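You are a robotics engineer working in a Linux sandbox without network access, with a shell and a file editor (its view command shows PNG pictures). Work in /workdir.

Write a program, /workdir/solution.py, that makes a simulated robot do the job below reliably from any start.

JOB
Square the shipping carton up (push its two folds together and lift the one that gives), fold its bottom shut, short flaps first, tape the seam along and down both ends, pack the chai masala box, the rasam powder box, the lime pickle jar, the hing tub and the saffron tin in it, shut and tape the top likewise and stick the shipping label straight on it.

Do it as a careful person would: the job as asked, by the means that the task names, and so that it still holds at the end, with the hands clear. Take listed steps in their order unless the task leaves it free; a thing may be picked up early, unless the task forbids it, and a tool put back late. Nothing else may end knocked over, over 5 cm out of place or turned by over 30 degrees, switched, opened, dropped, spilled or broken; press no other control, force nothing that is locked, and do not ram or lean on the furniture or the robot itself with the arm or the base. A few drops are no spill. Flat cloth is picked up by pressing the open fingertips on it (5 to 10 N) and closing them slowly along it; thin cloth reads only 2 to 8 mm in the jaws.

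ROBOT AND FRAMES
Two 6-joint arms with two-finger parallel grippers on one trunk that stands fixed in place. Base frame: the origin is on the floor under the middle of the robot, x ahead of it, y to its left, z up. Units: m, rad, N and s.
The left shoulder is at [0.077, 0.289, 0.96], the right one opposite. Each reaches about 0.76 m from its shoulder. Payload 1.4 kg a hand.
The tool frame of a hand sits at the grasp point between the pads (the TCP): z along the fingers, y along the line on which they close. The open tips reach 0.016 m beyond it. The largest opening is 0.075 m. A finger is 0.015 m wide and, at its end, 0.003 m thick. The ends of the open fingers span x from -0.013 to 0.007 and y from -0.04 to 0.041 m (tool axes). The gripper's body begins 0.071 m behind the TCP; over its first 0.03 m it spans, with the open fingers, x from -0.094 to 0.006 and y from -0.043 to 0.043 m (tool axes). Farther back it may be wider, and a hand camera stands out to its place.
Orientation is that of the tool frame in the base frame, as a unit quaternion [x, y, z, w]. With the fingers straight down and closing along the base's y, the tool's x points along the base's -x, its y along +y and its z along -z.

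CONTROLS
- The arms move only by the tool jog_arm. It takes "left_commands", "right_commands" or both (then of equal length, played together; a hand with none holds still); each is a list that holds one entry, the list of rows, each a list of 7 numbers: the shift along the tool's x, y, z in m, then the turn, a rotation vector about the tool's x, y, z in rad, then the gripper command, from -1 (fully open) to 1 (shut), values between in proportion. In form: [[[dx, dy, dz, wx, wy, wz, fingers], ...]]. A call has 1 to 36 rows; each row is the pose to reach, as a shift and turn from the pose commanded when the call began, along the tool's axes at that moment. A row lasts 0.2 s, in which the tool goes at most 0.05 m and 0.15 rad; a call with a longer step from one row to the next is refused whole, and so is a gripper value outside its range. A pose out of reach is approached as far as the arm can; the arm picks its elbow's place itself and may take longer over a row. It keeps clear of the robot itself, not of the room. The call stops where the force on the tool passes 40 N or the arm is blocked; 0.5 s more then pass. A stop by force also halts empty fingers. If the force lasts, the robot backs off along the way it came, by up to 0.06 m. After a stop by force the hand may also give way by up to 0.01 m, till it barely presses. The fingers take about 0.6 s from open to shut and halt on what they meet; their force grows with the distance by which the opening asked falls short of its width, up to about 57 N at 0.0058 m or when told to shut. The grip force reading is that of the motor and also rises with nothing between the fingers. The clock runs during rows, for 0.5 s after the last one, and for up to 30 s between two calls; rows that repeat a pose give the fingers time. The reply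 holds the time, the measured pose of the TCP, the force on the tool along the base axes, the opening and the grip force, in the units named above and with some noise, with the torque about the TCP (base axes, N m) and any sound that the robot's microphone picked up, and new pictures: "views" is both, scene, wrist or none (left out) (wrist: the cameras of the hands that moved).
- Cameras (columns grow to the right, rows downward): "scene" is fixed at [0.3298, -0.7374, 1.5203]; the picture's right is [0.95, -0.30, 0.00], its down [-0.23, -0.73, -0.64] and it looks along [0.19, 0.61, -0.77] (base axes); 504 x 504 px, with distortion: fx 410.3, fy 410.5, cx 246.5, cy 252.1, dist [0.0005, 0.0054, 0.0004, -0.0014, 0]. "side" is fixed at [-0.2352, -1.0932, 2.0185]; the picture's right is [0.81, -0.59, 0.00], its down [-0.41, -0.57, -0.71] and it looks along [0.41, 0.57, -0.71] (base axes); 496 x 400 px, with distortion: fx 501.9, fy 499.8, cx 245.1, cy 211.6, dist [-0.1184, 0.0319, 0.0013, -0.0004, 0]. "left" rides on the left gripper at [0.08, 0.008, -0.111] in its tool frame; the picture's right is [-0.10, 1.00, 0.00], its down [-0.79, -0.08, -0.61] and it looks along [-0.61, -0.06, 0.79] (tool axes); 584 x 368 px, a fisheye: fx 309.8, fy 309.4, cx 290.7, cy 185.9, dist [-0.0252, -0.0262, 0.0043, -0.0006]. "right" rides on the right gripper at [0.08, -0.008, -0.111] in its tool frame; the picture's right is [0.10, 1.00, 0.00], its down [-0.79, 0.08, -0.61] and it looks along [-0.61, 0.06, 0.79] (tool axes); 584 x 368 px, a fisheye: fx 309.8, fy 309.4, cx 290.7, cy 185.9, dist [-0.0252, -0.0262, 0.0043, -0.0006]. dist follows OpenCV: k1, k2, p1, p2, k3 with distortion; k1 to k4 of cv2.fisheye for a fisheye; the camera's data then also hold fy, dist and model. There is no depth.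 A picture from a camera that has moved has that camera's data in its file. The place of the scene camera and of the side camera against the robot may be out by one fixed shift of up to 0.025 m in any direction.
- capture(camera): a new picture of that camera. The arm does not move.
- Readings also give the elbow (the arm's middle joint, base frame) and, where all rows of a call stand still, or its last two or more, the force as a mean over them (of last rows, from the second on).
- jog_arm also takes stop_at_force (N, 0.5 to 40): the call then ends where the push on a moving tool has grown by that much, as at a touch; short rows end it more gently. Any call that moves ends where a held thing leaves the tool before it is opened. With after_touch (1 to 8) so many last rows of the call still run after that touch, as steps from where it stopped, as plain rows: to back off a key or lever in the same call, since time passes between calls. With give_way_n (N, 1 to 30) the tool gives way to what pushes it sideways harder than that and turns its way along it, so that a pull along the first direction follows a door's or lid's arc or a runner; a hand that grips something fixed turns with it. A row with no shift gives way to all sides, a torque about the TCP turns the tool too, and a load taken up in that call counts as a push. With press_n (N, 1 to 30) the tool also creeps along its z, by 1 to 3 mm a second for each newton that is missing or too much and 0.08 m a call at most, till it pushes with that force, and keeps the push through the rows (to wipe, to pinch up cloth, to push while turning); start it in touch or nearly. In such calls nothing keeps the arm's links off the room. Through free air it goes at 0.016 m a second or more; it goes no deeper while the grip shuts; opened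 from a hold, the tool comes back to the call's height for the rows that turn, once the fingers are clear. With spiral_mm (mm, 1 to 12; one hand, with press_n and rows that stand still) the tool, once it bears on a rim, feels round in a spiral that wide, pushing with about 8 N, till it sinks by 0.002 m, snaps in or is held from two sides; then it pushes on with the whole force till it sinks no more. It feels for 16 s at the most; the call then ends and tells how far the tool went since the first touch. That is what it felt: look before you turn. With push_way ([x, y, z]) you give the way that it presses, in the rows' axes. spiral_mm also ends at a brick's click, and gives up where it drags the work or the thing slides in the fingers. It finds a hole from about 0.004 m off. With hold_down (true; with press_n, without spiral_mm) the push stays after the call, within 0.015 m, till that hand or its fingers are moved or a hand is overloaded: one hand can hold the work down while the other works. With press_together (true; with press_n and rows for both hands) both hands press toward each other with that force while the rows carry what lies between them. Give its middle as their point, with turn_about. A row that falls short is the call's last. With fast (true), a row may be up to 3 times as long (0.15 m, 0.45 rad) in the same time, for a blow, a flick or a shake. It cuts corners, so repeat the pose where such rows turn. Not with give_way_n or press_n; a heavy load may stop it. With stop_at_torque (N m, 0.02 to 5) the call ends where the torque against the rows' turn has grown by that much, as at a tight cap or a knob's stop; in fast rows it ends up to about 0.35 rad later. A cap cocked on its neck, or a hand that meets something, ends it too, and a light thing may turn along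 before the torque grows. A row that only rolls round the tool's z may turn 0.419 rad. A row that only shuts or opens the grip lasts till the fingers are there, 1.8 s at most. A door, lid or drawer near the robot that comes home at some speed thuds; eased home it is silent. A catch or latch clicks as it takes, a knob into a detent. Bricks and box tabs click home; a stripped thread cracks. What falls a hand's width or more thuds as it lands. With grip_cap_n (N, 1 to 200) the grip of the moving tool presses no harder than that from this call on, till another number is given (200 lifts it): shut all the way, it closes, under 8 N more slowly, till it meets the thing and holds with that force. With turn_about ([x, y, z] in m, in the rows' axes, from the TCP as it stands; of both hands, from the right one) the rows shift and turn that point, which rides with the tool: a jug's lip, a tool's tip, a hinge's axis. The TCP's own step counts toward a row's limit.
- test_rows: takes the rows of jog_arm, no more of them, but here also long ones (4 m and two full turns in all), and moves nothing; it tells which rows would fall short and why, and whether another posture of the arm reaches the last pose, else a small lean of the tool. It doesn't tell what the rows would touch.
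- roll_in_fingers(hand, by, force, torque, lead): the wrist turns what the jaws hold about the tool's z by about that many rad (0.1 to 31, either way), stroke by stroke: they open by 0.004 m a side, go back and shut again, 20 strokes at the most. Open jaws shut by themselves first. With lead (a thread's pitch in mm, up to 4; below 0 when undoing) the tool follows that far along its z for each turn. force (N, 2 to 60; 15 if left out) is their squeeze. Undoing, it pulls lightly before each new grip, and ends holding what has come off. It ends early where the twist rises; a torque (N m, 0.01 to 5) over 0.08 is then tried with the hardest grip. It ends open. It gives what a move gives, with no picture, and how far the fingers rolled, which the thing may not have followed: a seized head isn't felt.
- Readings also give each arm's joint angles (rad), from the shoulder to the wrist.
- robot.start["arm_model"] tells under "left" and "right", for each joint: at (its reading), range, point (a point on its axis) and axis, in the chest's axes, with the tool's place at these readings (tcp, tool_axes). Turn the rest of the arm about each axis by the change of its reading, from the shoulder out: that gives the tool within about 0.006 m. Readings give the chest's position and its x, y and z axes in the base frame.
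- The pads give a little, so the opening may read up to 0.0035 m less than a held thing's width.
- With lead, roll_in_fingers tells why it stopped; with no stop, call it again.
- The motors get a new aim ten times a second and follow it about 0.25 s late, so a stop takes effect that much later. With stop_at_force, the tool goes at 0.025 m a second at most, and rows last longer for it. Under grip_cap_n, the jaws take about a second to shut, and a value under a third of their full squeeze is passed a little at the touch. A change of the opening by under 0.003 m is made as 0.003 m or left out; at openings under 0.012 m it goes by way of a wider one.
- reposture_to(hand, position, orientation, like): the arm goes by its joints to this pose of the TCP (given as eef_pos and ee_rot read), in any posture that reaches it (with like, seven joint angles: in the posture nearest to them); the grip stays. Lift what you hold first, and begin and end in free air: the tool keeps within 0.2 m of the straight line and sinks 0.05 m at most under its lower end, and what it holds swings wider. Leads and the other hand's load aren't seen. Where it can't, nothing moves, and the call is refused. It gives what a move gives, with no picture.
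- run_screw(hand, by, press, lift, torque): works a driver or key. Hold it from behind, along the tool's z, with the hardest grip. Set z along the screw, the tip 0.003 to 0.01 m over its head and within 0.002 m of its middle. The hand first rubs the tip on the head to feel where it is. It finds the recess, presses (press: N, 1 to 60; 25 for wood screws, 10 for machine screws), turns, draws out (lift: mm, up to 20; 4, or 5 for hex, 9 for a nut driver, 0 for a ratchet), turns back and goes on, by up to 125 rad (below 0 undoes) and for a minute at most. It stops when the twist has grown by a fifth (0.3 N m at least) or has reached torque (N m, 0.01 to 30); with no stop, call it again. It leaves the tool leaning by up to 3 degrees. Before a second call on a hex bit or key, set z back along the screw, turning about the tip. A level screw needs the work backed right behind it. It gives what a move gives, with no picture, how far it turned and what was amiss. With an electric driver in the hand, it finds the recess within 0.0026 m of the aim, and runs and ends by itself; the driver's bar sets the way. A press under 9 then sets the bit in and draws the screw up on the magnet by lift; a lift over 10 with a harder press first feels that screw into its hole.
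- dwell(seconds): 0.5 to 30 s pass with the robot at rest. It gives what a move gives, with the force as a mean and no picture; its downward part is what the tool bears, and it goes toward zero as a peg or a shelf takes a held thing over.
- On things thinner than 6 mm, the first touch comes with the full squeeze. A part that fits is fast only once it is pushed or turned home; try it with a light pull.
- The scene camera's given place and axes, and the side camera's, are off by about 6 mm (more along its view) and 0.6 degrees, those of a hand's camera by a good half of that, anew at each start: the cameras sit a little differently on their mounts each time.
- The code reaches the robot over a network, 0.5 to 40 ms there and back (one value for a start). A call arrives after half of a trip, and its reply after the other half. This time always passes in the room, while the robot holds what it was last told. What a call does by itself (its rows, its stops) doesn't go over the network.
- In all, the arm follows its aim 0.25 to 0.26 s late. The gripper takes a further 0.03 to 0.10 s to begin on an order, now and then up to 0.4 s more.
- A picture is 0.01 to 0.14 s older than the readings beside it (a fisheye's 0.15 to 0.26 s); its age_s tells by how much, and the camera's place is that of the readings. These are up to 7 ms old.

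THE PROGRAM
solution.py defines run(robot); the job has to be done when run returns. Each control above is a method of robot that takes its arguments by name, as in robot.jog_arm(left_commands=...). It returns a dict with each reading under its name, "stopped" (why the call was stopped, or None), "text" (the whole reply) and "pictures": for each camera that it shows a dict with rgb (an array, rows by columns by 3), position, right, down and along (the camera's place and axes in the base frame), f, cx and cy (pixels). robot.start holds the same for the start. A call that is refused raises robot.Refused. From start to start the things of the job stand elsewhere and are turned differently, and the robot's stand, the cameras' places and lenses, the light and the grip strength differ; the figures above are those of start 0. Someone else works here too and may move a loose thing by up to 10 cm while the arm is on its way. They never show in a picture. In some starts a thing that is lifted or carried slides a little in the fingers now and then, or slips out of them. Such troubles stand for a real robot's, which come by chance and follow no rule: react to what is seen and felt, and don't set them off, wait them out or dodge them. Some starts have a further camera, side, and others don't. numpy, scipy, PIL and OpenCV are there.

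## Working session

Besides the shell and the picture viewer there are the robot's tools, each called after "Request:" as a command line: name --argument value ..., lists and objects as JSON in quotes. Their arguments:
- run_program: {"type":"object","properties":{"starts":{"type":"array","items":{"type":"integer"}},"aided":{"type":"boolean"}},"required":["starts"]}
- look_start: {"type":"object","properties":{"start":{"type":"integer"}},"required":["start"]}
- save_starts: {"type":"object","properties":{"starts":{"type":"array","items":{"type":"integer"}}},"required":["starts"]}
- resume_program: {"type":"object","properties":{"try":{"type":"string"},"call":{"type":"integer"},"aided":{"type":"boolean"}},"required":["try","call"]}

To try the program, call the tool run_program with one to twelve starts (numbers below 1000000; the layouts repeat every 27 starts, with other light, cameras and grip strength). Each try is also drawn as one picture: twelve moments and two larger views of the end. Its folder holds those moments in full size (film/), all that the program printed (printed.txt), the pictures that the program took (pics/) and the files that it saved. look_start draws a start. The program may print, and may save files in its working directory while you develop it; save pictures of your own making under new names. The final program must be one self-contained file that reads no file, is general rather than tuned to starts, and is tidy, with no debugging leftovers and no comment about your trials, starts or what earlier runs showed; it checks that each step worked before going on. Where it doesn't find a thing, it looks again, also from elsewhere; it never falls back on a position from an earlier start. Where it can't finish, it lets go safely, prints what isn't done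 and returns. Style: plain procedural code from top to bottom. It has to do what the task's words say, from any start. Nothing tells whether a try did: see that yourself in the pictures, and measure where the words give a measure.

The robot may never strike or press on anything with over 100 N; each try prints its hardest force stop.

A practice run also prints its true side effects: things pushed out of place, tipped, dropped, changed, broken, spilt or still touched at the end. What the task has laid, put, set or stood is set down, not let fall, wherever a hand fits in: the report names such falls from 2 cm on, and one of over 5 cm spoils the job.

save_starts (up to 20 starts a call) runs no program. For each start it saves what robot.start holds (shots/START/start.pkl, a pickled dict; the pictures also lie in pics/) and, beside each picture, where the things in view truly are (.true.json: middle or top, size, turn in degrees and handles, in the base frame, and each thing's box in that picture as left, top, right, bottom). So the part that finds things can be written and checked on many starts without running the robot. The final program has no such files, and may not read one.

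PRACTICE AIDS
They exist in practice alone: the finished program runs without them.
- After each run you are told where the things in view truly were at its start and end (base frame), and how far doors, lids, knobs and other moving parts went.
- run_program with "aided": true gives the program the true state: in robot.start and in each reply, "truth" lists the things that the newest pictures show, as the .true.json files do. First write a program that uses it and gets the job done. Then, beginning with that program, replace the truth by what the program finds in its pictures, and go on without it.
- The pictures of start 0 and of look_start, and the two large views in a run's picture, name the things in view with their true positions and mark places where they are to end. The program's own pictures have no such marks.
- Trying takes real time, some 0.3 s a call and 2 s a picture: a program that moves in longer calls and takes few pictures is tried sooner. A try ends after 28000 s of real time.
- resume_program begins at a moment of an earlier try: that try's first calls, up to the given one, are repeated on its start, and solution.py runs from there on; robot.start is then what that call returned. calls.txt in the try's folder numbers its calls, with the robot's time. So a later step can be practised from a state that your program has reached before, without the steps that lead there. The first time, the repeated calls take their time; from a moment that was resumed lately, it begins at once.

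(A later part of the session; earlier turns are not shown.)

```bash
cd /workdir && python3 tools/build.py 'last=10,watch=(3,4,5,7,8)' && cp solution.py /tmp/sol_082.py && cat src/space.py src/carton.py src/scene.py
```

```text
from motion import *

TABLE = 0.74
# Balls (x, y, z, radius in the tool's frame) that make up a finger, and the rest of the hand.
FINGER = np.array([(.003, .001, .012, .004), (-.009, .001, .012, .004), (.002, .003, -.008, .005), (-.018, .003, -.008, .005),
                   (0, .007, -.032, .008), (-.017, .007, -.032, .008), (-.034, .007, -.032, .008),
                   (-.004, .011, -.058, .011), (-.028, .011, -.058, .011), (-.052, .011, -.058, .011), (-.08, .011, -.07, .012)])
PALM = np.array([(x, y, -.09, .02) for x in (-.014, -.044, -.074) for y in (-.026, 0, .026)] +
                [(-.044, 0, -.125, .034), (-.044, 0, -.166, .04), (.02, 0, -.14, .01), (.052, 0, -.128, .01), (.085, 0, -.116, .019)])


def balls(h, q, width=None):
    """Centres and radii of balls that cover an arm and what it holds; the first 22 are the fingers."""
    width = 0.0375 * (1 - G.grip[h]) if width is None else width
    p, R, J, at = fk(h, q, True)
    finger = FINGER + V(0, width / 2, 0, 0)
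    hand = np.vstack([finger, finger * V(1, -1, 1, 1), PALM, G.held[h]])
    up = J[3:, 4] * (1 if h == 'left' else -1)
    arm = [(*(at[4] + up * .05), .035), (*at[3], .042), (*at[2], .052)]
    arm += [(*(at[2] + (at[3] - at[2]) * t), .042) for t in (.2, .4, .6, .8)]
    arm = np.array(arm)
    P = np.vstack([p + hand[:, :3] @ R.T, arm[:, :3]])
    return root(h) + (P - root(h)) @ turned(G.arm[h][13:16]).T + G.arm[h][10:13], np.r_[hand[:, 3], arm[:, 3]]


def whole(h, q, width=None):
    """The same with the upper arm and the arm's foot, as the other arm meets it."""
    P, r = balls(h, q, width)
    at = fk(h, q, True)[3]
    more = [at[1] + (at[2] - at[1]) * t for t in (0, .25, .5, .75)] + [root(h) - Z * .05]
    return np.vstack([P, more]), np.r_[r, [.055] * 5]


def block(centre, yaw, size):
    return np.asarray(centre, float), rot(Z, yaw), np.asarray(size, float) / 2


def gaps(P, r, blocks):
    """Each ball's distance from the nearest block."""
    best = np.full(len(P), 1.0)
    for c, A, half in blocks:
        d = np.abs((P - c) @ A) - half
        best = np.minimum(best, np.linalg.norm(np.maximum(d, 0), axis=1) + np.minimum(d.max(1), 0))
    return best - r


def other(h):
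    return HANDS[1 - HANDS.index(h)]


def room(h, q, skip=(), width=None, mate=None):
    """An arm's distance from the things that are known, and from the other arm's balls."""
    P, r = balls(h, q, width)
    gap = gaps(P, r, [b for name, b in G.blocks.items() if name not in skip]).min()
    if mate is not None:
        gap = min(gap, (np.linalg.norm(P[:, None] - mate[0], axis=2) - r[:, None] - mate[1]).min())
    return gap


def merit(h, poses, touch=(), skip=(), width=None):
    """Above zero if some poses are all in reach and clear, up to 0.025 with ease. The fingers may touch some things; others are skipped."""
    solved = [solve(h, *e[:2]) for e in poses]
    ease = min(0.025, (min(m for q, m in solved) - 0.06) * 0.08)
    for q, _ in solved if ease > 0 else ():
        P, r = balls(h, q, width)
        gap = gaps(P, r, [b for name, b in G.blocks.items() if name not in skip and name not in touch])
        ease = min(ease, gap.min(), gaps(P[22:], r[22:], [G.blocks[name] for name in touch if name in G.blocks]).min())
    return ease


def strides(way, pace):
    out = []
    for a, b in zip(way, way[1:]):
        n = 1 + int(np.abs(b - a).max() / pace)
        out += [a + (b - a) * i / n for i in range(1, n + 1)]
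    return out


def route(h, goal, width, mate):
    """Joint way points to a goal that keep clear of everything; the roomiest that was found."""
    start = G.q[h]
    ends = [(q, room(h, q, (), width, mate)) for q in (start, goal)]

    def lack(way, worst):
        most = 0.0
        steps = strides(way, 0.07)
        for q in steps[1::3] + steps[::3] + steps[2::3]:
            need = min(0.03, *(gap - 0.003 + 0.04 * np.abs(q - e).max() for e, gap in ends))
            most = max(most, need - room(h, q, (), width, mate))
            if most >= worst:
                break
        return most

    best = (lack([start, goal], 9), [start, goal])
    rng = np.random.default_rng(0)
    for i in range(250):
        if best[0] <= 0:
            break
        spread, vias = 0.03 + i * 0.001, []
        for t in ((0.5,), (0.0, 1.0), (0.2, 0.8))[i % 3]:
            p, R = place_of(h, start + (goal - start) * t)
            d = rng.normal(0, spread, 3) * V(0.6, 0.6, 0.7)
            p = p + V(d[0], d[1], abs(d[2]) + spread / 2) - R[:, 2] * spread * rng.random()
            vias += [q for q, m in (solve(h, p, between((p, R), (p, lean(heading(h, p), 45)), k)[1]) for k in (0, 0.15, 0.3, 0.6)) if m > 0.3][:1]
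        way = [start, *vias, goal]
        best = min(best, (lack(way, best[0]), way), key=lambda e: e[0])
    if best[0] > 0: log('   !! route', h, round(best[0], 3), [round(e[1], 3) for e in ends])  # dev
    return best[1]


def travel(goals, grip=None, pace=0.11, hold=1, **kw):
    """Takes the hands by their joints to {hand: (p, R)}, round what is in the way."""
    end = {h: reach(h, *g[:2]) for h, g in goals.items()}
    grips = {h: G.grip[h] if grip is None else grip for h in end}
    width = {h: 0.0375 * (1 - min(grips[h], G.grip[h])) for h in end}
    if len(end) == 2:
        ways = {h: strides(route(h, end[h], width[h], None), pace) for h in end}
        n = max(map(len, ways.values()))
        ways = {h: [w[min(i, len(w) - 1)] for i in range(n + hold)] for h, w in ways.items()}
        apart = [room('left', a, G.blocks, width['left'], whole('right', b, width['right'])) for a, b in zip(ways['left'], ways['right'])]
        if min(apart) > min(0.04, apart[0] - 0.005, apart[-1] - 0.005):
            return drive({h: [(q, grips[h]) for q in ways[h]] for h in end}, 0, **kw)
    for h in sorted(end, key=lambda h: -room(h, end[h], G.blocks, width[h], whole(other(h), G.q[other(h)]))):
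        way = strides(route(h, end[h], width[h], whole(other(h), G.q[other(h)])), pace)
        if not drive({h: [(q, grips[h]) for q in way + way[-1:] * hold]}, 0, **kw):
            return False
    return True
from things import *

RIM = 0.051
SIDES = ('left', 'right', 'far', 'near')
CARDBOARD = 'card tape / table paper'
LOOKOUT = {'left': (V(0.28, 0.13, 1.04), lean(-72, 38, -70)), 'right': (V(0.22, -0.34, 1.02), lean(0, 45, -35))}


def sides(c, psi, skew=0.0):
    """For each side of a carton whose rim has its middle at c: the middle of its hinge, its outward direction and its length."""
    square, leaning = rot(Z, psi), rot(Z, psi + skew)
    return {'left': (c + square @ Y * LONG / 2 - Z * CARD, leaning @ Y, WIDE), 'right': (c - square @ Y * LONG / 2 - Z * CARD, -leaning @ Y, WIDE),
            'far': (c + leaning @ X * WIDE / 2, square @ X, LONG), 'near': (c - leaning @ X * WIDE / 2, -square @ X, LONG)}


def panels(c, psi, skew, flaps, legs):
    """Walls and upper flaps as (middle of one edge, its direction, way to the opposite edge, length); legs: the lower flaps are straight."""
    out = {}
    for name, (hinge, n, length) in sides(c, psi, skew).items():
        a, along = deg(flaps[name]), np.cross(Z, n)
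        out['wall ' + name] = (hinge, along, -Z * (2 * (hinge[2] - c[2] + RIM) + (FLAP if legs else 0.002)), length)
        out['flap ' + name] = (hinge, along, (Z * math.cos(a) - n * math.sin(a)) * FLAP, length - 0.006)
    return out


def sheets(parts):
    """The panels, with their thickness, cut into lumps that are small enough to stay convex in a fisheye's picture."""
    out = []
    for mid, along, way, length in parts.values():
        A = np.array([along * length, way, unit(np.cross(along, way)) * CARD])
        out += [mid + cuboid(a, a + 0.5, 0, 1, -0.5, 0.5) @ A for a in (-0.5, 0)]
    return out


def set_box(**news):
    """Notes what is known of the standing carton (c, psi, skew, legs, angles of the upper flaps), also as obstacles."""
    box = G.box
    for key, value in news.items():
        (box.flaps if key in SIDES else vars(box))[key] = value
    box.c = V(*box.c[:2], TABLE + (2 * RIM + FLAP if box.legs else 2 * RIM + 0.002))
    G.blocks.pop('carton', None)
    for name, (mid, along, way, length) in panels(box.c, box.psi, box.skew, box.flaps, box.legs).items():
        G.blocks[name] = (mid + way / 2, frame(way, x=along), V(length, CARD, np.linalg.norm(way)) / 2)
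    return box.c, box.psi


def look(*hands):
    """New pictures from the fixed cameras, and from these hands once they are at their lookouts."""
    away = {h: LOOKOUT[h] for h in hands if np.abs(reach(h, *LOOKOUT[h]) - G.q[h]).max() > 0.02 or G.grip[h] > -1}
    if away:
        travel(away, grip=-1.0, hold=2)
    return [snap(name) for name in (*hands, *G.watchers)]


def fit_box(cams, legs, free, guess=None, loose=1.0):
    """Fits the standing carton's place, and its skew and flaps if named in free. Returns the news, the fit's purity and its score."""
    box = G.box
    rim = TABLE + (2 * RIM + FLAP if legs else 2 * RIM + 0.002)

    def news(x):
        return {'skew': box.skew, **box.flaps, 'c': V(x[0], x[1], rim), 'psi': x[2], 'legs': legs, **dict(zip(free, x[3:]))}

    def shape(x):
        n = news(x)
        return {CARDBOARD: sheets(panels(n['c'], n['psi'], n['skew'], n, legs))}
    x = [*(guess or (*box.c[:2], box.psi)), *(box.skew if k == 'skew' else box.flaps[k] for k in free)]
    x, pure, _ = match(cams, shape, x, [0.012 * loose, 0.012 * loose, 0.08 * loose, *(0.08 if k == 'skew' else 12 for k in free)], 0.04 * loose)
    return news(x), pure, covered(cams, shape(x))


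def covered(cams, parts):
    """The share of the cardboard in and just round an outline that lies inside it."""
    inside = near = 0.0
    for w in windows(cams, parts, 0.03):
        for crop, mask in outlines(w, parts):
            reach = int(0.025 * w[2] * w[0]['f'][0] / np.linalg.norm(parts[CARDBOARD][0][0] - w[0]['p'])) | 1
            card = np.maximum(crop, 0) / w[2] ** 2
            inside, near = inside + card[mask > 0].sum(), near + card[cv2.dilate(mask, np.ones((2 * reach + 1,) * 2)) > 0].sum()
    return inside / (near + 1)


def see_box(*hands, free=()):
    """Measures the standing carton; returns the middle of its rim and its turn."""
    cams = look(*hands)
    best = fit_box(cams, G.box.legs, free)
    if min(best[1:]) < 0.94:
        tries = [fit_box(cams, G.box.legs, free, (*(G.box.c[:2] + d), G.box.psi), 3.0) for d in ((0, 0), (0.06, 0), (-0.06, 0), (0, 0.06), (0, -0.06))]
        best = max([best] + tries, key=lambda e: e[1] + e[2])
    G.box.sure = min(best[1:])
    set_box(**best[0])
    G.spy.box(cams, best, free)  # dev
    return G.box.c, G.box.psi


def lying_frame(x):
    """Middle and axes of the opened carton as it lies on a long wall, bottom flaps toward the robot; x = (x, y, turn, skew)."""
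    return V(x[0], x[1], TABLE + WIDE / 2 * math.cos(x[3]) + CARD / 2), rot(Z, x[2]) @ rot(Y, -math.pi / 2)


def lying_shape(x):
    mid, A = lying_frame(x)
    return {CARDBOARD: [mid + lump @ A.T for lump in sheets(panels(Z * RIM, 0, x[3], dict.fromkeys(SIDES, 0), True))]}


def see_lying(guess):
    """Place (x, y, turn, skew) of the lying carton and how well that fits."""
    cams = look(*HANDS)
    fits = [match(cams, lying_shape, (*guess[:3], deg(skew)), (0.015, 0.015, 0.08, 0.15), 0.07) for skew in (-18, -45, -75)]
    x, pure, cover = max(((x, pure, covered(cams, lying_shape(x))) for x, pure, _ in fits), key=lambda e: e[1] + e[2])
    G.spy.lying(cams, x, pure, cover)  # dev
    return x, min(pure, cover)


def see_flat(guess):
    """Place (x, y, turn) of the flat carton, looked for near a guess and then everywhere."""
    cams = look(*HANDS)

    def shape(x):
        return {CARDBOARD: [placed(x, cuboid(a * 0.135, (a + 1) * 0.135, b * 0.1025, (b + 1) * 0.1025, 0.002, 0.012)) for a in (-1, 0) for b in (-2, -1, 0, 1)]}
    x, pure, _ = match(cams, shape, guess, (0.015, 0.015, 0.08), 0.07)
    if min(pure, covered(cams, shape(x))) < 0.94:
        anew = find_flat(cams)
        if anew is None:
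            raise Trouble('the flat carton is not to be seen')
        anew[2] += math.pi * round((guess[2] - anew[2]) / math.pi)
        x, pure, _ = match(cams, shape, anew, (0.01, 0.01, 0.05), 0.05)
    G.spy.flat(cams, x, pure, covered(cams, shape(x)))  # dev
    G.blocks['carton'] = block((*x[:2], TABLE + 0.007), x[2], (0.272, 0.41, 0.014))
    return x
from carton import *

# Poses (place, heading, tilt, roll) from which the hands look over the table, and shifts of them for a second and third look.
OVERVIEW = {'left': [(0.43, 0.1, 0.97, -60, 10, -100), (0.27, 0.11, 0.97, -50, 20, -50), (0.48, 0.25, 0.95, -50, 10, 10)],
            'right': [(0.48, -0.53, 1.0, -50, 40, -100), (0.22, -0.64, 0.97, -20, 20, -10), (0.46, -0.27, 1.04, -40, 30, 10)]}
ELSEWHERE = (V(0, 0, 0), V(0.04, -0.03, 0.01), V(0.02, 0.04, -0.02))


def note(name, x):
    """Records where a thing stands on the table, also as an obstacle."""
    G.at[name] = x
    if name in GOODS:
        a, b, high, is_round, _ = GOODS[name]
        G.blocks[name] = block(placed(x, Z * high / 2), x[2], (a - 0.004 * is_round, b - 0.004 * is_round, high))
    elif name == 'gun':
        G.blocks['gun'] = block(placed(x, V(0.07, 0, 0.029)), x[2], (0.17, 0.125, 0.058))
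        G.blocks['handle'] = block(placed(x, V(-0.085, -0.019, 0.023)), x[2], (0.14, 0.022, 0.046))
    elif name == 'label':
        G.blocks['feeder'] = block(placed(x, V(0.026, 0, 0.0375)), x[2], (0.12, 0.118, 0.075))
        G.blocks['label'] = block(placed(x, Z * 0.073), x[2], (0.114, 0.076, 0.004))
    elif name == 'leaflet':
        A = rot(Z, x[2]) @ rot(Y, -math.atan2(0.265, 0.193))
        G.blocks['leaflet'] = (placed(x, V(0, 0, 0)) + A @ V(0.164, 0, -0.03), A, V(0.164, 0.22, 0.035))


def overview(hands, attempt):
    cams = []
    for i in range(3):
        travel({h: (V(*OVERVIEW[h][i][:3]) + ELSEWHERE[attempt], lean(*OVERVIEW[h][i][3:])) for h in hands}, grip=-1.0, hold=2)
        cams += [snap(h) for h in hands]
    return cams + [snap(name) for name in G.watchers]


def spot_thing(cams, name):
    return find_gun(cams) if name == 'gun' else find_label(cams) if name == 'label' else find_good(cams, name)


def find(name, first=0):
    """Looks the table over for a thing, and again from elsewhere."""
    for attempt in range(first, len(ELSEWHERE)):
        x = spot_thing(overview(['right' if name == 'gun' else 'left'], attempt), name)
        if x is not None:
            note(name, x)
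            return x
    raise Trouble(f'the {name} is not to be seen')


def furnish(front, left, right):
    G.table = (front, left, right)
    G.blocks['wall'] = block((0.5, left + 0.11, 1), 0, (2, 0.1, 2))
    G.blocks['table'] = block(((front + 1) / 2, (left + right) / 2, TABLE - 0.04), 0, (1 - front, left - right, 0.08))


def survey():
    """Finds the table's edges and everything on it."""
    G.blocks.update(wall=block((0.5, 0.46, 1), 0, (2, 0.1, 2)), stand=block((0, 0, 0.68), 0, (0.32, 0.9, 0.41)), mast=block((-0.02, 0, 1.2), 0, (0.1, 0.1, 0.7)))
    cams = overview(HANDS, 0)
    furnish(find_edge(cams, 0, 0.22, 0.40, (-0.72, 0.32)), find_edge(cams, 1, 0.52, 0.3, (0.36, 0.8)), find_edge(cams, 1, -0.95, -0.65, (0.36, 0.8)))
    note('leaflet', find_leaflet(cams))
    for name in ('gun', *GOODS, 'label'):
        x = spot_thing(cams, name)
        note(name, find(name, 1) if x is None else x)
        G.spy.thing(name)  # dev
```

```bash
cd /workdir && cat src/seal.py src/pack.py
```

```text
from fold import *


def roller_pose(box, u, z, pitch, along=0.0, down=0.0, v=0.0):
    """The right hand's pose with the gun's roller over the seam, nose down by some degrees, and its push."""
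    A = rot(Z, box[1])
    R = A @ rot(X, deg(pitch)) @ np.column_stack([-Y, Z, -X])
    return spot(box, v + 0.008, u, z) + R @ (G.grasp[0] - ROLLER), R @ G.grasp[1], 1.0, A @ V(0, along, -down)


def rips(ways, **kw):
    """Moves the hands slowly; returns whether tape was heard to come off the roll."""
    G.heard = ''
    go(ways, **{'step': 0.008, 'turn': 0.08, **kw})
    return 'rip' in G.heard


def tack():
    """Tapes the right half of the seam while the left hand holds the long flaps down."""
    box = (G.box.c, G.box.psi)
    for v in (0, 0.012, -0.012, 0.024, -0.024):
        def at(u, z, *push):
            return roller_pose(box, u, z, 85, *push, v=v)
        travel({'right': at(-0.1, 0.05)}, pace=0.08)
        settle('right')
        G.spy.gun('tack')  # dev
        stuck = rips({'right': [at(-0.1, 0.016), at(-0.1, 0.014, 0, 5), at(-0.1, 0.014, 0, 10), at(-0.1, 0.014, 0, 10), at(-0.085, 0.014, 2, 10)]})
        G.spy.gun('tack pressed')  # dev
        stuck = stuck and rips({'right': [at(-0.01, 0.014, 2, 10)]})
        u = -0.01 if stuck else -0.085
        go({'right': [at(u, 0.014, 0, 4), at(u, 0.02), at(u - 0.01, 0.06), at(-0.1, 0.09), at(-0.17, 0.06)]}, step=0.02)
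        if stuck:
            go({'left': [hold_pose(box, 0.002, 5), hold_pose(box, 0.004), hold_pose(box, 0.06)]}, step=0.015)
            see_box('left', free=('far', 'near'))
            if min(G.box.flaps['far'], G.box.flaps['near']) < 70:
                raise Trouble('the tape did not hold the flaps')
            set_box(far=90, near=90)
            return v
    raise Trouble('the tape would not stick')


def end_pose(box, v=0.0, gap=0.0, push=0.0, up=0.0):
    """The left hand's shut fingertips on the left end wall."""
    A = rot(Z, box[1])
    return (*tip(spot(box, v, LONG / 2 + 0.005 + gap, up - 0.032), A @ lean(-90, 45, -90)), 1.0, -A @ Y * push)


def turn_box(goal, turn):
    """Slides and turns the shut carton between the left fingertips and the gun's roller."""
    for _ in range(3):
        c, psi = G.box.c, G.box.psi
        if np.abs(c[:2] - goal).max() < 0.015 and abs(psi - turn) < deg(4):
            return
        off = -0.008 * np.sign(turn - psi) * (abs(turn - psi) > deg(8))

        def at(k, gap=0.0, push=0.0, up=0.0):
            box = (c + (V(*goal, c[2]) - c) * k, psi + (turn - psi) * k)
            return {'left': end_pose(box, off, gap, push, up), 'right': roller_pose(box, -0.134 - gap, up - 0.04, 85, push, v=-off)}
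        travel(at(0, 0.03), grip=1.0, pace=0.08)
        together([at(0), at(0, 0, 2), at(0, 0, 3.5)], step=0.008)
        together([at(k, 0, 3.5) for k in (0.2, 0.4, 0.6, 0.8, 1, 1)], step=0.012, turn=0.07)
        make_good(at(1, 0, 3.5))
        together([at(1), at(1, 0.025), at(1, 0.03, 0, 0.05)], step=0.015)
        set_box(c=goal, psi=turn)
        see_box('left')


def brace_pose(box, gap=0.0, down=0.0, along=0.0):
    """The left hand astride the far edge, with one pad on the top."""
    R = rot(Z, box[1]) @ lean(-145, 42, -90)
    return spot(box, 0.05, 0, 0.002 + gap) - R @ V(0, -0.0375, 0.016), R, -1.0, rot(Z, box[1]) @ V(0, along, -down)


def strip(v):
    """One strip of tape up the right end, along the seam and down the left end, while the left hand holds the carton."""
    held = (G.box.c, G.box.psi)
    travel({'left': brace_pose(held, 0.03)}, grip=-1.0)
    settle('left')
    G.point['left'] = V(0, -0.0375, 0.016)
    go({'left': [brace_pose(held, 0.002)] + [brace_pose(held, 0, down) for down in (6, 12, 12)]}, step=0.01)
    box = see_box()

    def press(s, z, pitch, v):
        """Presses the roller on an end wall till the tape sticks; returns how far to the side that was."""
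        for side in v + V(0, 0.012, -0.012, 0.024, -0.024):
            go({'right': [roller_pose(box, s * 0.142, z, pitch, v=side)]}, step=0.012)
            shares = (0.1, 0.4, 0.7, 1, 1)
            if rips({'right': [roller_pose(box, s * 0.134, z, pitch, -s * 9 * k, v=side) for k in shares], 'left': [brace_pose(held, 0, 12, s * 3 * k) for k in shares]}):
                G.spy.gun('wall')  # dev
                return side
            ease(s, z, pitch, side)
        raise Trouble('the tape would not stick on an end of the carton')

    def ease(s, z, pitch, v):
        go({'right': [roller_pose(box, s * u, z, pitch, -s * push, v=v) for u, push in ((0.134, 4.5), (0.136, 0), (0.143, 0))],
            'left': [brace_pose(held, 0, 12, s * 1.5), brace_pose(held, 0, 12)]}, step=0.008)

    def at(*a):
        return roller_pose(box, *a, v=v)
    travel({'right': at(-0.155, -0.044, 85)}, pace=0.08)
    settle('right')
    G.spy.gun('strip')  # dev
    v = press(-1, -0.044, 85, v)
    laid = [rips({'right': [at(-0.134, -0.018, 82, 9, -1)]})]
    ease(-1, -0.013, 80, v)
    laid.append(rips({'right': [at(-0.138, 0.024, 74), at(-0.095, 0.024, 74), at(-0.095, 0.014, 74, 0, 5), at(-0.095, 0.014, 74, 0, 10), at(-0.07, 0.014, 72, 1, 10)]}))
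    laid.append(rips({'right': [at(0, 0.014, 65, 1, 10)]}))
    laid.append(rips({'right': [at(0.05, 0.014, 55, 1, 10)]}))
    laid.append(rips({'right': [at(0.114, 0.014, 42, 1, 10)]}))
    G.spy.gun('edge')  # dev
    go({'right': [at(0.114, 0.014, 42, 0, 4), at(0.116, 0.02, 40), at(0.145, 0.018, 40), at(0.145, -0.016, 40)]}, step=0.008)
    v = press(1, -0.016, 40, v - 0.004)
    laid.append(rips({'right': [at(0.134, -0.046, 40, -9, 1)]}))
    G.spy.gun('leg')  # dev
    ease(1, -0.046, 40, v)
    go({'right': [at(0.16, -0.04, 50), at(0.16, 0.09, 70)]}, step=0.015)
    go({'left': [brace_pose(held, 0, 6), brace_pose(held), brace_pose(held, 0.04)]}, step=0.02)
    G.point['left'] = Z * 0.016
    travel({'left': LOOKOUT['left']})
    go({'right': [at(0, 0.07, 70), at(-0.15, 0.06, 70)]}, step=0.025)
    log('   laid', laid)  # dev
    see_box('left')
    return all(laid)


def seal(turn):
    """Tapes the seam that is on top, turning the carton by some degrees so that the gun reaches both ends."""
    fetch_gun()
    v = tack()
    for _ in range(2):
        turn_box(V(max(0.447, G.work[0]), G.work[1]), deg(turn))
        if strip(v):
            return
    raise Trouble('the tape is not down all along')


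def clamp_pose(h, p, psi, turn, gap=0.0, squeeze=0.0):
    """Shut fingertips on an end wall, on an axis through p that the carton can swing round; the hand is turned about that axis."""
    A, s = rot(Z, psi), SIDE[h]
    R = A @ rot(Y, deg(turn - (60 if h == 'left' else 75))) @ lean(-90 * s, *((55 - turn / 8, 0) if h == 'left' else (45, 180)))
    return (*tip(p + A @ Y * s * (0.128 + gap), R), 1.0, -s * squeeze * A @ Y)


def flip():
    """Turns the carton over: held off its middle, it swings round as it is lifted, and is set down on its taped bottom."""
    def at(p, psi, *a):
        return {h: clamp_pose(h, p, psi, *a) for h in HANDS}

    def over(dx, z, *a):
        return at(V(G.work[0] + dx, G.work[1], TABLE + z), 0.0, *a)
    box = see_box(*HANDS)
    p = spot(box, -0.012, 0, -RIM - 0.036)
    travel(at(p, box[1], 0, 0.026), grip=1.0)
    settle(*HANDS)
    together([at(p, box[1], 0, 0, squeeze) for squeeze in (0, 2, 5, 10, 10)], step=0.008)
    together([over(0, 0.14, 0, 0, 10)] + [over(0, 0.175, 0, 0, 10)] * 6 + [over(0, 0.175, 45, 0, 10)] * 2 + [over(0, 0.175, 85, 0, 10)] * 3, step=0.008)
    together([over(0, 0.13, 85, 0, 10), over(0.02, 0.11, 85, 0, 10), over(0.02, 0.085, 85, 0, 10)], step=0.008)
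    together([over(0.02, 0.085, 85, 0, 5), over(0.02, 0.085, 85), over(0.02, 0.1, 85, 0.03)], step=0.008)
    set_box(c=G.work - (0.02, 0), psi=0.0, skew=0.0, legs=False, **dict.fromkeys(SIDES, 0))
    see_box(*HANDS)
    if G.box.sure < 0.9:
        raise Trouble('the carton did not come to stand on its bottom')
from seal import *

# Places in the carton, in the order they are filled: across, along it by the hand's tilt, and the goods that go there.
FAR_END, NEAR_END = {45: -0.086, 41: -0.086, 49: -0.086}, {18: 0.066, 13: 0.074, 8: 0.078, 24: 0.056, 30: 0.043}
SLOTS = [(0.032, FAR_END, ('saffron tin', 'hing tub')), (-0.03, FAR_END, ('saffron tin', 'hing tub')), (0.0, {30: -0.033, 26: -0.03, 34: -0.036}, ('lime pickle jar',)),
         (0.03, NEAR_END, ('chai masala box', 'rasam powder box')), (-0.03, NEAR_END, ('chai masala box', 'rasam powder box'))]


def way_in(name, v, u, turn, tilt):
    """The left hand's way down into the open carton with one of the goods, as steep as its reach allows."""
    box = (G.box.c, G.box.psi)
    p = spot(box, v, u, TABLE + 0.012 + GOODS[name][2] - 0.012 - box[0][2])
    middle = rot(Z, box[1]) @ V(-0.6 * v, np.clip(u, -0.07, 0.07) - u, 0)

    def steep(p):
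        return p, lean(turn, next((t for t in range(tilt, 76, 2) if solve('left', p, lean(turn, t))[1] > 0.2), 76))
    return [steep(p + middle + Z * 0.2), steep(p + middle + Z * 0.11), (p + middle * 0.7 + Z * 0.05, lean(turn, tilt)), (p, lean(turn, tilt))]


def pack_one(name, v, tilts):
    """Puts one of the goods at a place in the carton; returns whether it could be taken for that."""
    def ease(turn, tilt, width):
        return merit('left', way_in(name, v, tilts[tilt], turn, tilt)[1:], (), ('table', name), width + 0.012)

    def choose(x):
        ways = {}
        for grasp in grasps(name, x, tilts, True):
            ways.setdefault(grasp[2], grasp)
        turns = math.degrees(G.box.psi) - 90 + V(0, 5, -5, 10, -10, 15, -15, 20)
        best = max(((min(ease(turn, g[2], g[3]), g[0] + 0.005), turn, g) for g in ways.values() for turn in turns), key=lambda e: e[0], default=None)
        if best: log('   slot', name, round(best[0], 3), round(best[1]), np.round(best[2], 3))  # dev
        G.turn_in = best and best[1]
        return best and best[2]
    for _ in range(3):
        if not pick(name, choose):
            return False
        way = way_in(name, v, tilts[G.carried[2]], G.turn_in, G.carried[2])
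        if put(way, way[-2::-1]):
            return True
        find(name)
    raise Trouble(f'the {name} keeps slipping')


def pack():
    """Packs the goods, the far end of the carton first."""
    left, G.needed = list(GOODS), np.zeros((0, 4))
    for v, tilts, kinds in SLOTS:
        names, moved = [name for name in kinds if name in left], []
        while not (done := next((name for name in names if pack_one(name, v, tilts)), None)):
            others = sorted(set(left) - set(names), key=lambda name: np.linalg.norm((G.at[name] - G.at[names[0]])[:2]))
            moved.append(next((name for name in names + others if name not in moved and park(name, tilts if name in names else ())), None))
            if moved[-1] is None:
                raise Trouble(f'the {names[0]} cannot be reached')
        left.remove(done)
        see_box()
    for name in GOODS:
        del G.blocks[name]


def laying_pose(way, u, z, tilt=72, grip=1.0):
    """The left hand's pose with the label's free end over the far long flap; way is (turn against the label, tilt, roll) of its pinch."""
    return tip(spot((G.box.c, G.box.psi), 0.042, u, z), lean(math.degrees(G.box.psi) - 90 + way[0], tilt, way[2]), grip)


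def take_label():
    """Pinches the label's free end and draws it off the feeder; returns the way it is held."""
    for _ in range(4):
        x = G.at['label']

        def at(way, back, up, grip=1.0):
            return tip(placed(x, V(-0.037 - back, 0, 0.075 + up)), lean(math.degrees(x[2]) + way[0], *way[1:]), grip)

        def ease(way):
            poses = [at(way, 0, 0), at(way, 0.05, 0), at(way, 0.09, 0.09), laying_pose(way, 0.02, 0.085, 76), laying_pose(way, 0.14, 0.04)]
            return merit('left', poses, ('feeder', 'label'), (), 0.024) - 3e-4 * abs(way[0])
        way = max(((twist, tilt, roll) for twist in (0, -10, 10, -20, 20, -30) for tilt in (78, 70) for roll in (90, -90)), key=ease)
        travel({'left': at(way, 0.05, 0.004)}, grip=0.35)
        settle('left')
        seen = find_label([snap(n) for n in ('left', *G.watchers)], (x[0] - 0.02, x[0] + 0.02, x[1] - 0.02, x[1] + 0.02))
        if seen is not None and np.linalg.norm((seen - x)[:2]) < 0.02:
            go({'left': [at(way, 0, 0, 0.35)]}, step=0.008)
            settle('left')
            fingers('left', 1.0)
            log('   pinch label', way, G.r['left_width'], G.r['left_grasp_force'])  # dev
            if pinched('left'):
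                go({'left': [at(way, 0.02, 0.012)]}, step=0.005)
                go({'left': [at(way, 0.06, 0.04), at(way, 0.09, 0.09)]}, step=0.01)
                del G.blocks['label']
                return way
            go({'left': [at(way, 0, 0, 0.35), at(way, 0.05, 0.004, 0.35)]}, step=0.012)
        find('label')
    raise Trouble('the label could not be taken')


def stick_label():
    """Lays the label lengthwise on the far long flap and dabs it down."""
    box = see_box(*HANDS)
    find('label')
    way = take_label()

    def at(*a, **kw):
        return laying_pose(way, *a, **kw)

    def dab(u, z, down=0.0, v=0.042):
        return (*tip(spot(box, v, u, z), rot(Z, box[1]) @ lean(-10, 25, -80)), 1.0, -Z * down)
    G.held['left'] = np.array([(0, 0.05 * np.sign(way[2]), 0.09, 0.04)])
    travel({'left': at(0.05, 0.1, 76)})
    unload('left')
    go({'left': [at(0.02, 0.085, 76)]}, step=0.015)
    settle('left')
    go({'left': [at(0.02, 0.055, 76), at(0.028, 0.04, 76), at(0.035, 0.022, 74), at(0.037, 0.01)]}, step=0.008)
    travel({'right': dab(-0.04, 0.05)}, grip=1.0)
    settle('right')
    go({'right': [dab(-0.04, 0.002), dab(-0.04, 0.002, 8), dab(-0.04, 0.002, 8)]}, step=0.008)
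    go({'left': [at(0.037, 0.012, grip=0.75)] * 3 + [at(0.055, 0.014, grip=0.75), at(0.08, 0.018, grip=0.75)]}, step=0.005)
    go({'left': [at(0.14, 0.04, grip=0.75)]}, step=0.015)
    go({'right': [dab(-0.04, 0.002, 3), dab(-0.04, 0.02)]})
    travel({'left': LOOKOUT['left']}, grip=-1.0)
    for u in (-0.015, 0.015, 0.042):
        go({'right': [dab(u, 0.02), dab(u, 0.002), dab(u, 0.002, 7), dab(u, 0.002, 7), dab(u, 0.002, 2), dab(u, 0.02)]}, step=0.012)
    go({'right': [dab(0.042, 0.06)]})
```

Request:
run_program --starts '[1,12,5]' --aided true

```text
start 1: the program ran to its end; ended at 353 s after 195 calls; force stops 0; side effects: order carton front bottom is still touched; picture: runs/082_start1/film.png
truly, at the start (base frame, m): chai masala box middle [0.359, -0.049, 0.777], turned -123.0 degrees; shipping carton inside top [0.501, -0.173, 0.828], turned -92.0 degrees; rasam powder box middle [0.432, 0.228, 0.777], turned 178.0 degrees; lime pickle jar middle [0.512, 0.034, 0.775], turned 79.0 degrees; hing tub middle [0.434, 0.069, 0.771], turned 72.0 degrees; saffron tin middle [0.459, 0.151, 0.758], turned -93.0 degrees; shipping label middle [0.598, 0.054, 0.815], turned -99.0 degrees; shipping carton left bottom flap middle [0.457, -0.137, 0.749], turned to 0.0 degrees (shut 90.0, open 0.0); shipping carton front bottom flap middle [0.452, -0.172, 0.742], turned to 0.0 degrees (shut 90.0, open 0.0); shipping carton back bottom flap middle [0.446, -0.342, 0.752], turned to 0.0 degrees (shut 90.0, open 0.0); shipping carton left wall middle [0.547, -0.14, 0.749], turned to 2.0 degrees (shut 90.0, open 0.0); shipping carton right bottom flap middle [0.449, -0.377, 0.745], turned to -0.0 degrees (shut 90.0, open 0.0); shipping carton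 back wall middle [0.54, -0.345, 0.752], turned to 178.0 degrees (shut 90.0, open 0.0); label feeder middle [0.623, 0.05, 0.777], turned -99.0 degrees; shipping carton right wall middle [0.539, -0.38, 0.745], turned to 2.0 degrees (shut 90.0, open 0.0); shipping carton left top flap middle [0.637, -0.143, 0.749], turned to 0.0 degrees (shut 90.0, open 0.0)
truly, at the end (base frame, m): shipping carton middle [0.343, 0.041, 0.876], turned -74.0 degrees; chai masala box middle [0.328, 0.303, 0.777], turned -92.0 degrees; shipping carton inside top [0.427, 0.066, 0.919], turned -74.0 degrees; rasam powder box middle [0.432, 0.228, 0.777], turned 178.0 degrees; lime pickle jar middle [0.531, 0.303, 0.775], turned 79.0 degrees; hing tub middle [0.313, 0.186, 0.771], turned 61.0 degrees; saffron tin middle [0.504, 0.183, 0.758], turned -91.0 degrees; shipping label middle [0.598, 0.054, 0.815], turned -99.0 degrees; shipping carton front bottom flap middle [0.348, 0.043, 0.97], turned to 4.8 degrees (shut 90.0, open 0.0); shipping carton left bottom flap middle [0.403, 0.149, 0.945], turned to 56.8 degrees (shut 90.0, open 0.0); shipping carton right bottom flap middle [0.45, -0.013, 0.939], turned to 65.5 degrees (shut 90.0, open 0.0); shipping carton back bottom flap middle [0.511, 0.091, 0.967], turned to -1.1 degrees (shut 90.0, open 0.0); shipping carton left wall middle [0.392, 0.183, 0.875], turned to 90.3 degrees (shut 90.0, open 0.0); shipping carton back wall middle [0.509, 0.091, 0.873], turned to 89.7 degrees (shut 90.0, open 0.0); shipping carton right wall middle [0.46, -0.051, 0.875], turned to 90.3 degrees (shut 90.0, open 0.0); shipping carton front top flap middle [0.344, 0.041, 0.783], turned to 4.0 degrees (shut 90.0, open 0.0)
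truly, parts that move: shipping carton left bottom flap turns from 90 (shut) to 0 (open) degrees: 0 at the start, 0 to 105 on the way, 56.8 at the end; shipping carton front bottom flap turns from 90 (shut) to 0 (open) degrees: 0 at the start, -1.5 to 6.4 on the way, 4.8 at the end; shipping carton back bottom flap turns from 90 (shut) to 0 (open) degrees: 0 at the start, -21.3 to 8.7 on the way, -1.1 at the end; shipping carton left wall turns from 90 (shut) to 0 (open) degrees: 2 at the start, 2 to 135 on the way, 90.3 at the end; shipping carton right bottom flap turns from 90 (shut) to 0 (open) degrees: -0 at the start, -0 to 95.6 on the way, 65.5 at the end; shipping carton back wall turns from 90 (shut) to 0 (open) degrees: 178 at the start, 45 to 178 on the way, 89.7 at the end; shipping carton right wall turns from 90 (shut) to 0 (open) degrees: 2 at the start, 2 to 135 on the way, 90.3 at the end; shipping carton left top flap turns from 90 (shut) to 0 (open) degrees: 0 at the start, -12.3 to 0 on the way, -1.4 at the end

start 12: the program ran to its end; ended at 400 s after 211 calls; force stops 0; side effects: order gun is still touched; picture: runs/082_start12/film.png
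truly, at the start (base frame, m): shipping carton middle [0.428, -0.069, 0.742], turned -5.0 degrees; chai masala box middle [0.397, 0.291, 0.777], turned -160.0 degrees; shipping carton inside top [0.424, -0.114, 0.828], turned -5.0 degrees; rasam powder box middle [0.491, 0.314, 0.777], turned -160.0 degrees; lime pickle jar middle [0.429, 0.172, 0.775], turned 31.0 degrees; hing tub middle [0.342, 0.116, 0.771], turned 124.0 degrees; saffron tin middle [0.598, 0.316, 0.758], turned 6.0 degrees; shipping label middle [0.655, 0.145, 0.815], turned -75.0 degrees; shipping carton left wall middle [0.393, -0.066, 0.749], turned to 2.0 degrees (shut 90.0, open 0.0); shipping carton left bottom flap middle [0.385, -0.156, 0.749], turned to 0.0 degrees (shut 90.0, open 0.0); shipping carton left top flap middle [0.401, 0.023, 0.749], turned to 0.0 degrees (shut 90.0, open 0.0); shipping carton front bottom flap middle [0.42, -0.163, 0.742], turned to 0.0 degrees (shut 90.0, open 0.0); shipping carton front top flap middle [0.437, 0.024, 0.742], turned to 0.0 degrees (shut 90.0, open 0.0); shipping carton back wall middle [0.598, -0.085, 0.752], turned to 178.0 degrees (shut 90.0, open 0.0); shipping carton back bottom flap middle [0.589, -0.178, 0.752], turned to 0.0 degrees (shut 90.0, open 0.0); shipping carton back top flap middle [0.606, 0.009, 0.752], turned to 0.0 degrees (shut 90.0, open 0.0)
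truly, at the end (base frame, m): shipping carton middle [0.429, -0.077, 0.875], turned -63.0 degrees; chai masala box middle [0.397, 0.291, 0.777], turned -160.0 degrees; shipping carton inside top [0.506, -0.038, 0.92], turned -63.0 degrees; rasam powder box middle [0.491, 0.314, 0.777], turned -160.0 degrees; lime pickle jar middle [0.427, 0.176, 0.775], turned 31.0 degrees; hing tub middle [0.532, 0.222, 0.771], turned 175.0 degrees; saffron tin middle [0.598, 0.316, 0.758], turned 6.0 degrees; shipping label middle [0.655, 0.145, 0.815], turned -75.0 degrees; red tape gun middle [0.585, -0.228, 1.122], turned -103.0 degrees; shipping carton left wall middle [0.453, 0.068, 0.876], turned to 87.7 degrees (shut 90.0, open 0.0); shipping carton left top flap middle [0.45, 0.076, 0.786], turned to -10.6 degrees (shut 90.0, open 0.0); shipping carton left bottom flap middle [0.465, 0.041, 0.953], turned to 44.3 degrees (shut 90.0, open 0.0); shipping carton front top flap middle [0.438, -0.072, 0.782], turned to 12.4 degrees (shut 90.0, open 0.0); shipping carton front bottom flap middle [0.428, -0.077, 0.968], turned to 0.3 degrees (shut 90.0, open 0.0); shipping carton back wall middle [0.587, -0.004, 0.876], turned to 92.3 degrees (shut 90.0, open 0.0); shipping carton right bottom flap middle [0.545, -0.112, 0.936], turned to 71.9 degrees (shut 90.0, open 0.0)
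truly, parts that move: shipping carton left wall turns from 90 (shut) to 0 (open) degrees: 2 at the start, 2 to 135 on the way, 87.7 at the end; shipping carton left bottom flap turns from 90 (shut) to 0 (open) degrees: 0 at the start, 0 to 105.7 on the way, 44.3 at the end; shipping carton left top flap turns from 90 (shut) to 0 (open) degrees: 0 at the start, -25.9 to 0 on the way, -10.6 at the end; shipping carton front bottom flap turns from 90 (shut) to 0 (open) degrees: 0 at the start, -1.5 to 8.5 on the way, 0.3 at the end; shipping carton front top flap turns from 90 (shut) to 0 (open) degrees: 0 at the start, 0 to 12.4 on the way, 12.4 at the end; shipping carton back wall turns from 90 (shut) to 0 (open) degrees: 178 at the start, 45 to 178 on the way, 92.3 at the end; shipping carton back bottom flap turns from 90 (shut) to 0 (open) degrees: 0 at the start, -21.3 to 8.9 on the way, -1.6 at the end; shipping carton back top flap turns from 90 (shut) to 0 (open) degrees: 0 at the start, -1.4 to 1.6 on the way, 1.4 at the end

start 5: the program ran to its end; ended at 349 s after 183 calls; force stops 0; side effects: order carton right bottom is still touched; picture: runs/082_start5/film.png
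truly, at the start (base frame, m): shipping carton middle [0.478, -0.105, 0.742], turned -90.0 degrees; chai masala box middle [0.479, 0.19, 0.777], turned -68.0 degrees; shipping carton inside top [0.433, -0.105, 0.828], turned -90.0 degrees; rasam powder box middle [0.333, 0.112, 0.777], turned 81.0 degrees; lime pickle jar middle [0.588, 0.282, 0.775], turned -138.0 degrees; hing tub middle [0.658, 0.027, 0.771], turned -71.0 degrees; saffron tin middle [0.469, 0.352, 0.758], turned 96.0 degrees; shipping label middle [0.603, 0.14, 0.815], turned -90.0 degrees; shipping carton left bottom flap middle [0.388, -0.07, 0.749], turned to 0.0 degrees (shut 90.0, open 0.0); shipping carton front bottom flap middle [0.384, -0.105, 0.742], turned to 0.0 degrees (shut 90.0, open 0.0); shipping carton left wall middle [0.478, -0.07, 0.749], turned to 2.0 degrees (shut 90.0, open 0.0); shipping carton back bottom flap middle [0.384, -0.275, 0.752], turned to 0.0 degrees (shut 90.0, open 0.0); shipping carton right bottom flap middle [0.388, -0.31, 0.745], turned to -0.0 degrees (shut 90.0, open 0.0); shipping carton back wall middle [0.478, -0.275, 0.752], turned to 178.0 degrees (shut 90.0, open 0.0); label feeder middle [0.629, 0.14, 0.777], turned -90.0 degrees; shipping carton left top flap middle [0.568, -0.07, 0.749], turned to 0.0 degrees (shut 90.0, open 0.0)
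truly, at the end (base frame, m): shipping carton middle [0.377, 0.053, 0.876], turned -97.0 degrees; chai masala box middle [0.489, 0.196, 0.777], turned -49.0 degrees; shipping carton inside top [0.463, 0.043, 0.921], turned -97.0 degrees; rasam powder box middle [0.332, 0.173, 0.777], turned 65.0 degrees; lime pickle jar middle [0.588, 0.282, 0.775], turned -138.0 degrees; hing tub middle [0.376, 0.251, 0.771], turned -122.0 degrees; saffron tin middle [0.469, 0.352, 0.758], turned 96.0 degrees; shipping label middle [0.613, 0.14, 0.83], turned -90.0 degrees; shipping carton right bottom flap middle [0.454, -0.039, 0.921], turned to 93.1 degrees (shut 90.0, open 0.0); shipping carton right wall middle [0.448, -0.082, 0.876], turned to 87.7 degrees (shut 90.0, open 0.0); shipping carton back bottom flap middle [0.553, 0.025, 0.97], turned to -7.1 degrees (shut 90.0, open 0.0); shipping carton back wall middle [0.548, 0.025, 0.876], turned to 92.3 degrees (shut 90.0, open 0.0); shipping carton front bottom flap middle [0.376, 0.054, 0.97], turned to -0.9 degrees (shut 90.0, open 0.0); shipping carton left bottom flap middle [0.472, 0.124, 0.946], turned to 57.4 degrees (shut 90.0, open 0.0); shipping carton right top flap middle [0.447, -0.082, 0.786], turned to -1.2 degrees (shut 90.0, open 0.0); shipping carton back top flap middle [0.547, 0.025, 0.783], turned to 2.0 degrees (shut 90.0, open 0.0)
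truly, parts that move: shipping carton left bottom flap turns from 90 (shut) to 0 (open) degrees: 0 at the start, -0.3 to 106.8 on the way, 57.4 at the end; shipping carton front bottom flap turns from 90 (shut) to 0 (open) degrees: 0 at the start, -1.5 to 0.3 on the way, -0.9 at the end; shipping carton left wall turns from 90 (shut) to 0 (open) degrees: 2 at the start, 2 to 135 on the way, 87.7 at the end; shipping carton back bottom flap turns from 90 (shut) to 0 (open) degrees: 0 at the start, -37.7 to 8.9 on the way, -7.1 at the end; shipping carton right bottom flap turns from 90 (shut) to 0 (open) degrees: -0 at the start, -0 to 95.1 on the way, 93.1 at the end; shipping carton back wall turns from 90 (shut) to 0 (open) degrees: 178 at the start, 45 to 178 on the way, 92.3 at the end; shipping carton left top flap turns from 90 (shut) to 0 (open) degrees: 0 at the start, -15.6 to 0 on the way, -14.4 at the end; shipping carton right wall turns from 90 (shut) to 0 (open) degrees: 2 at the start, 2 to 135 on the way, 87.7 at the end
```

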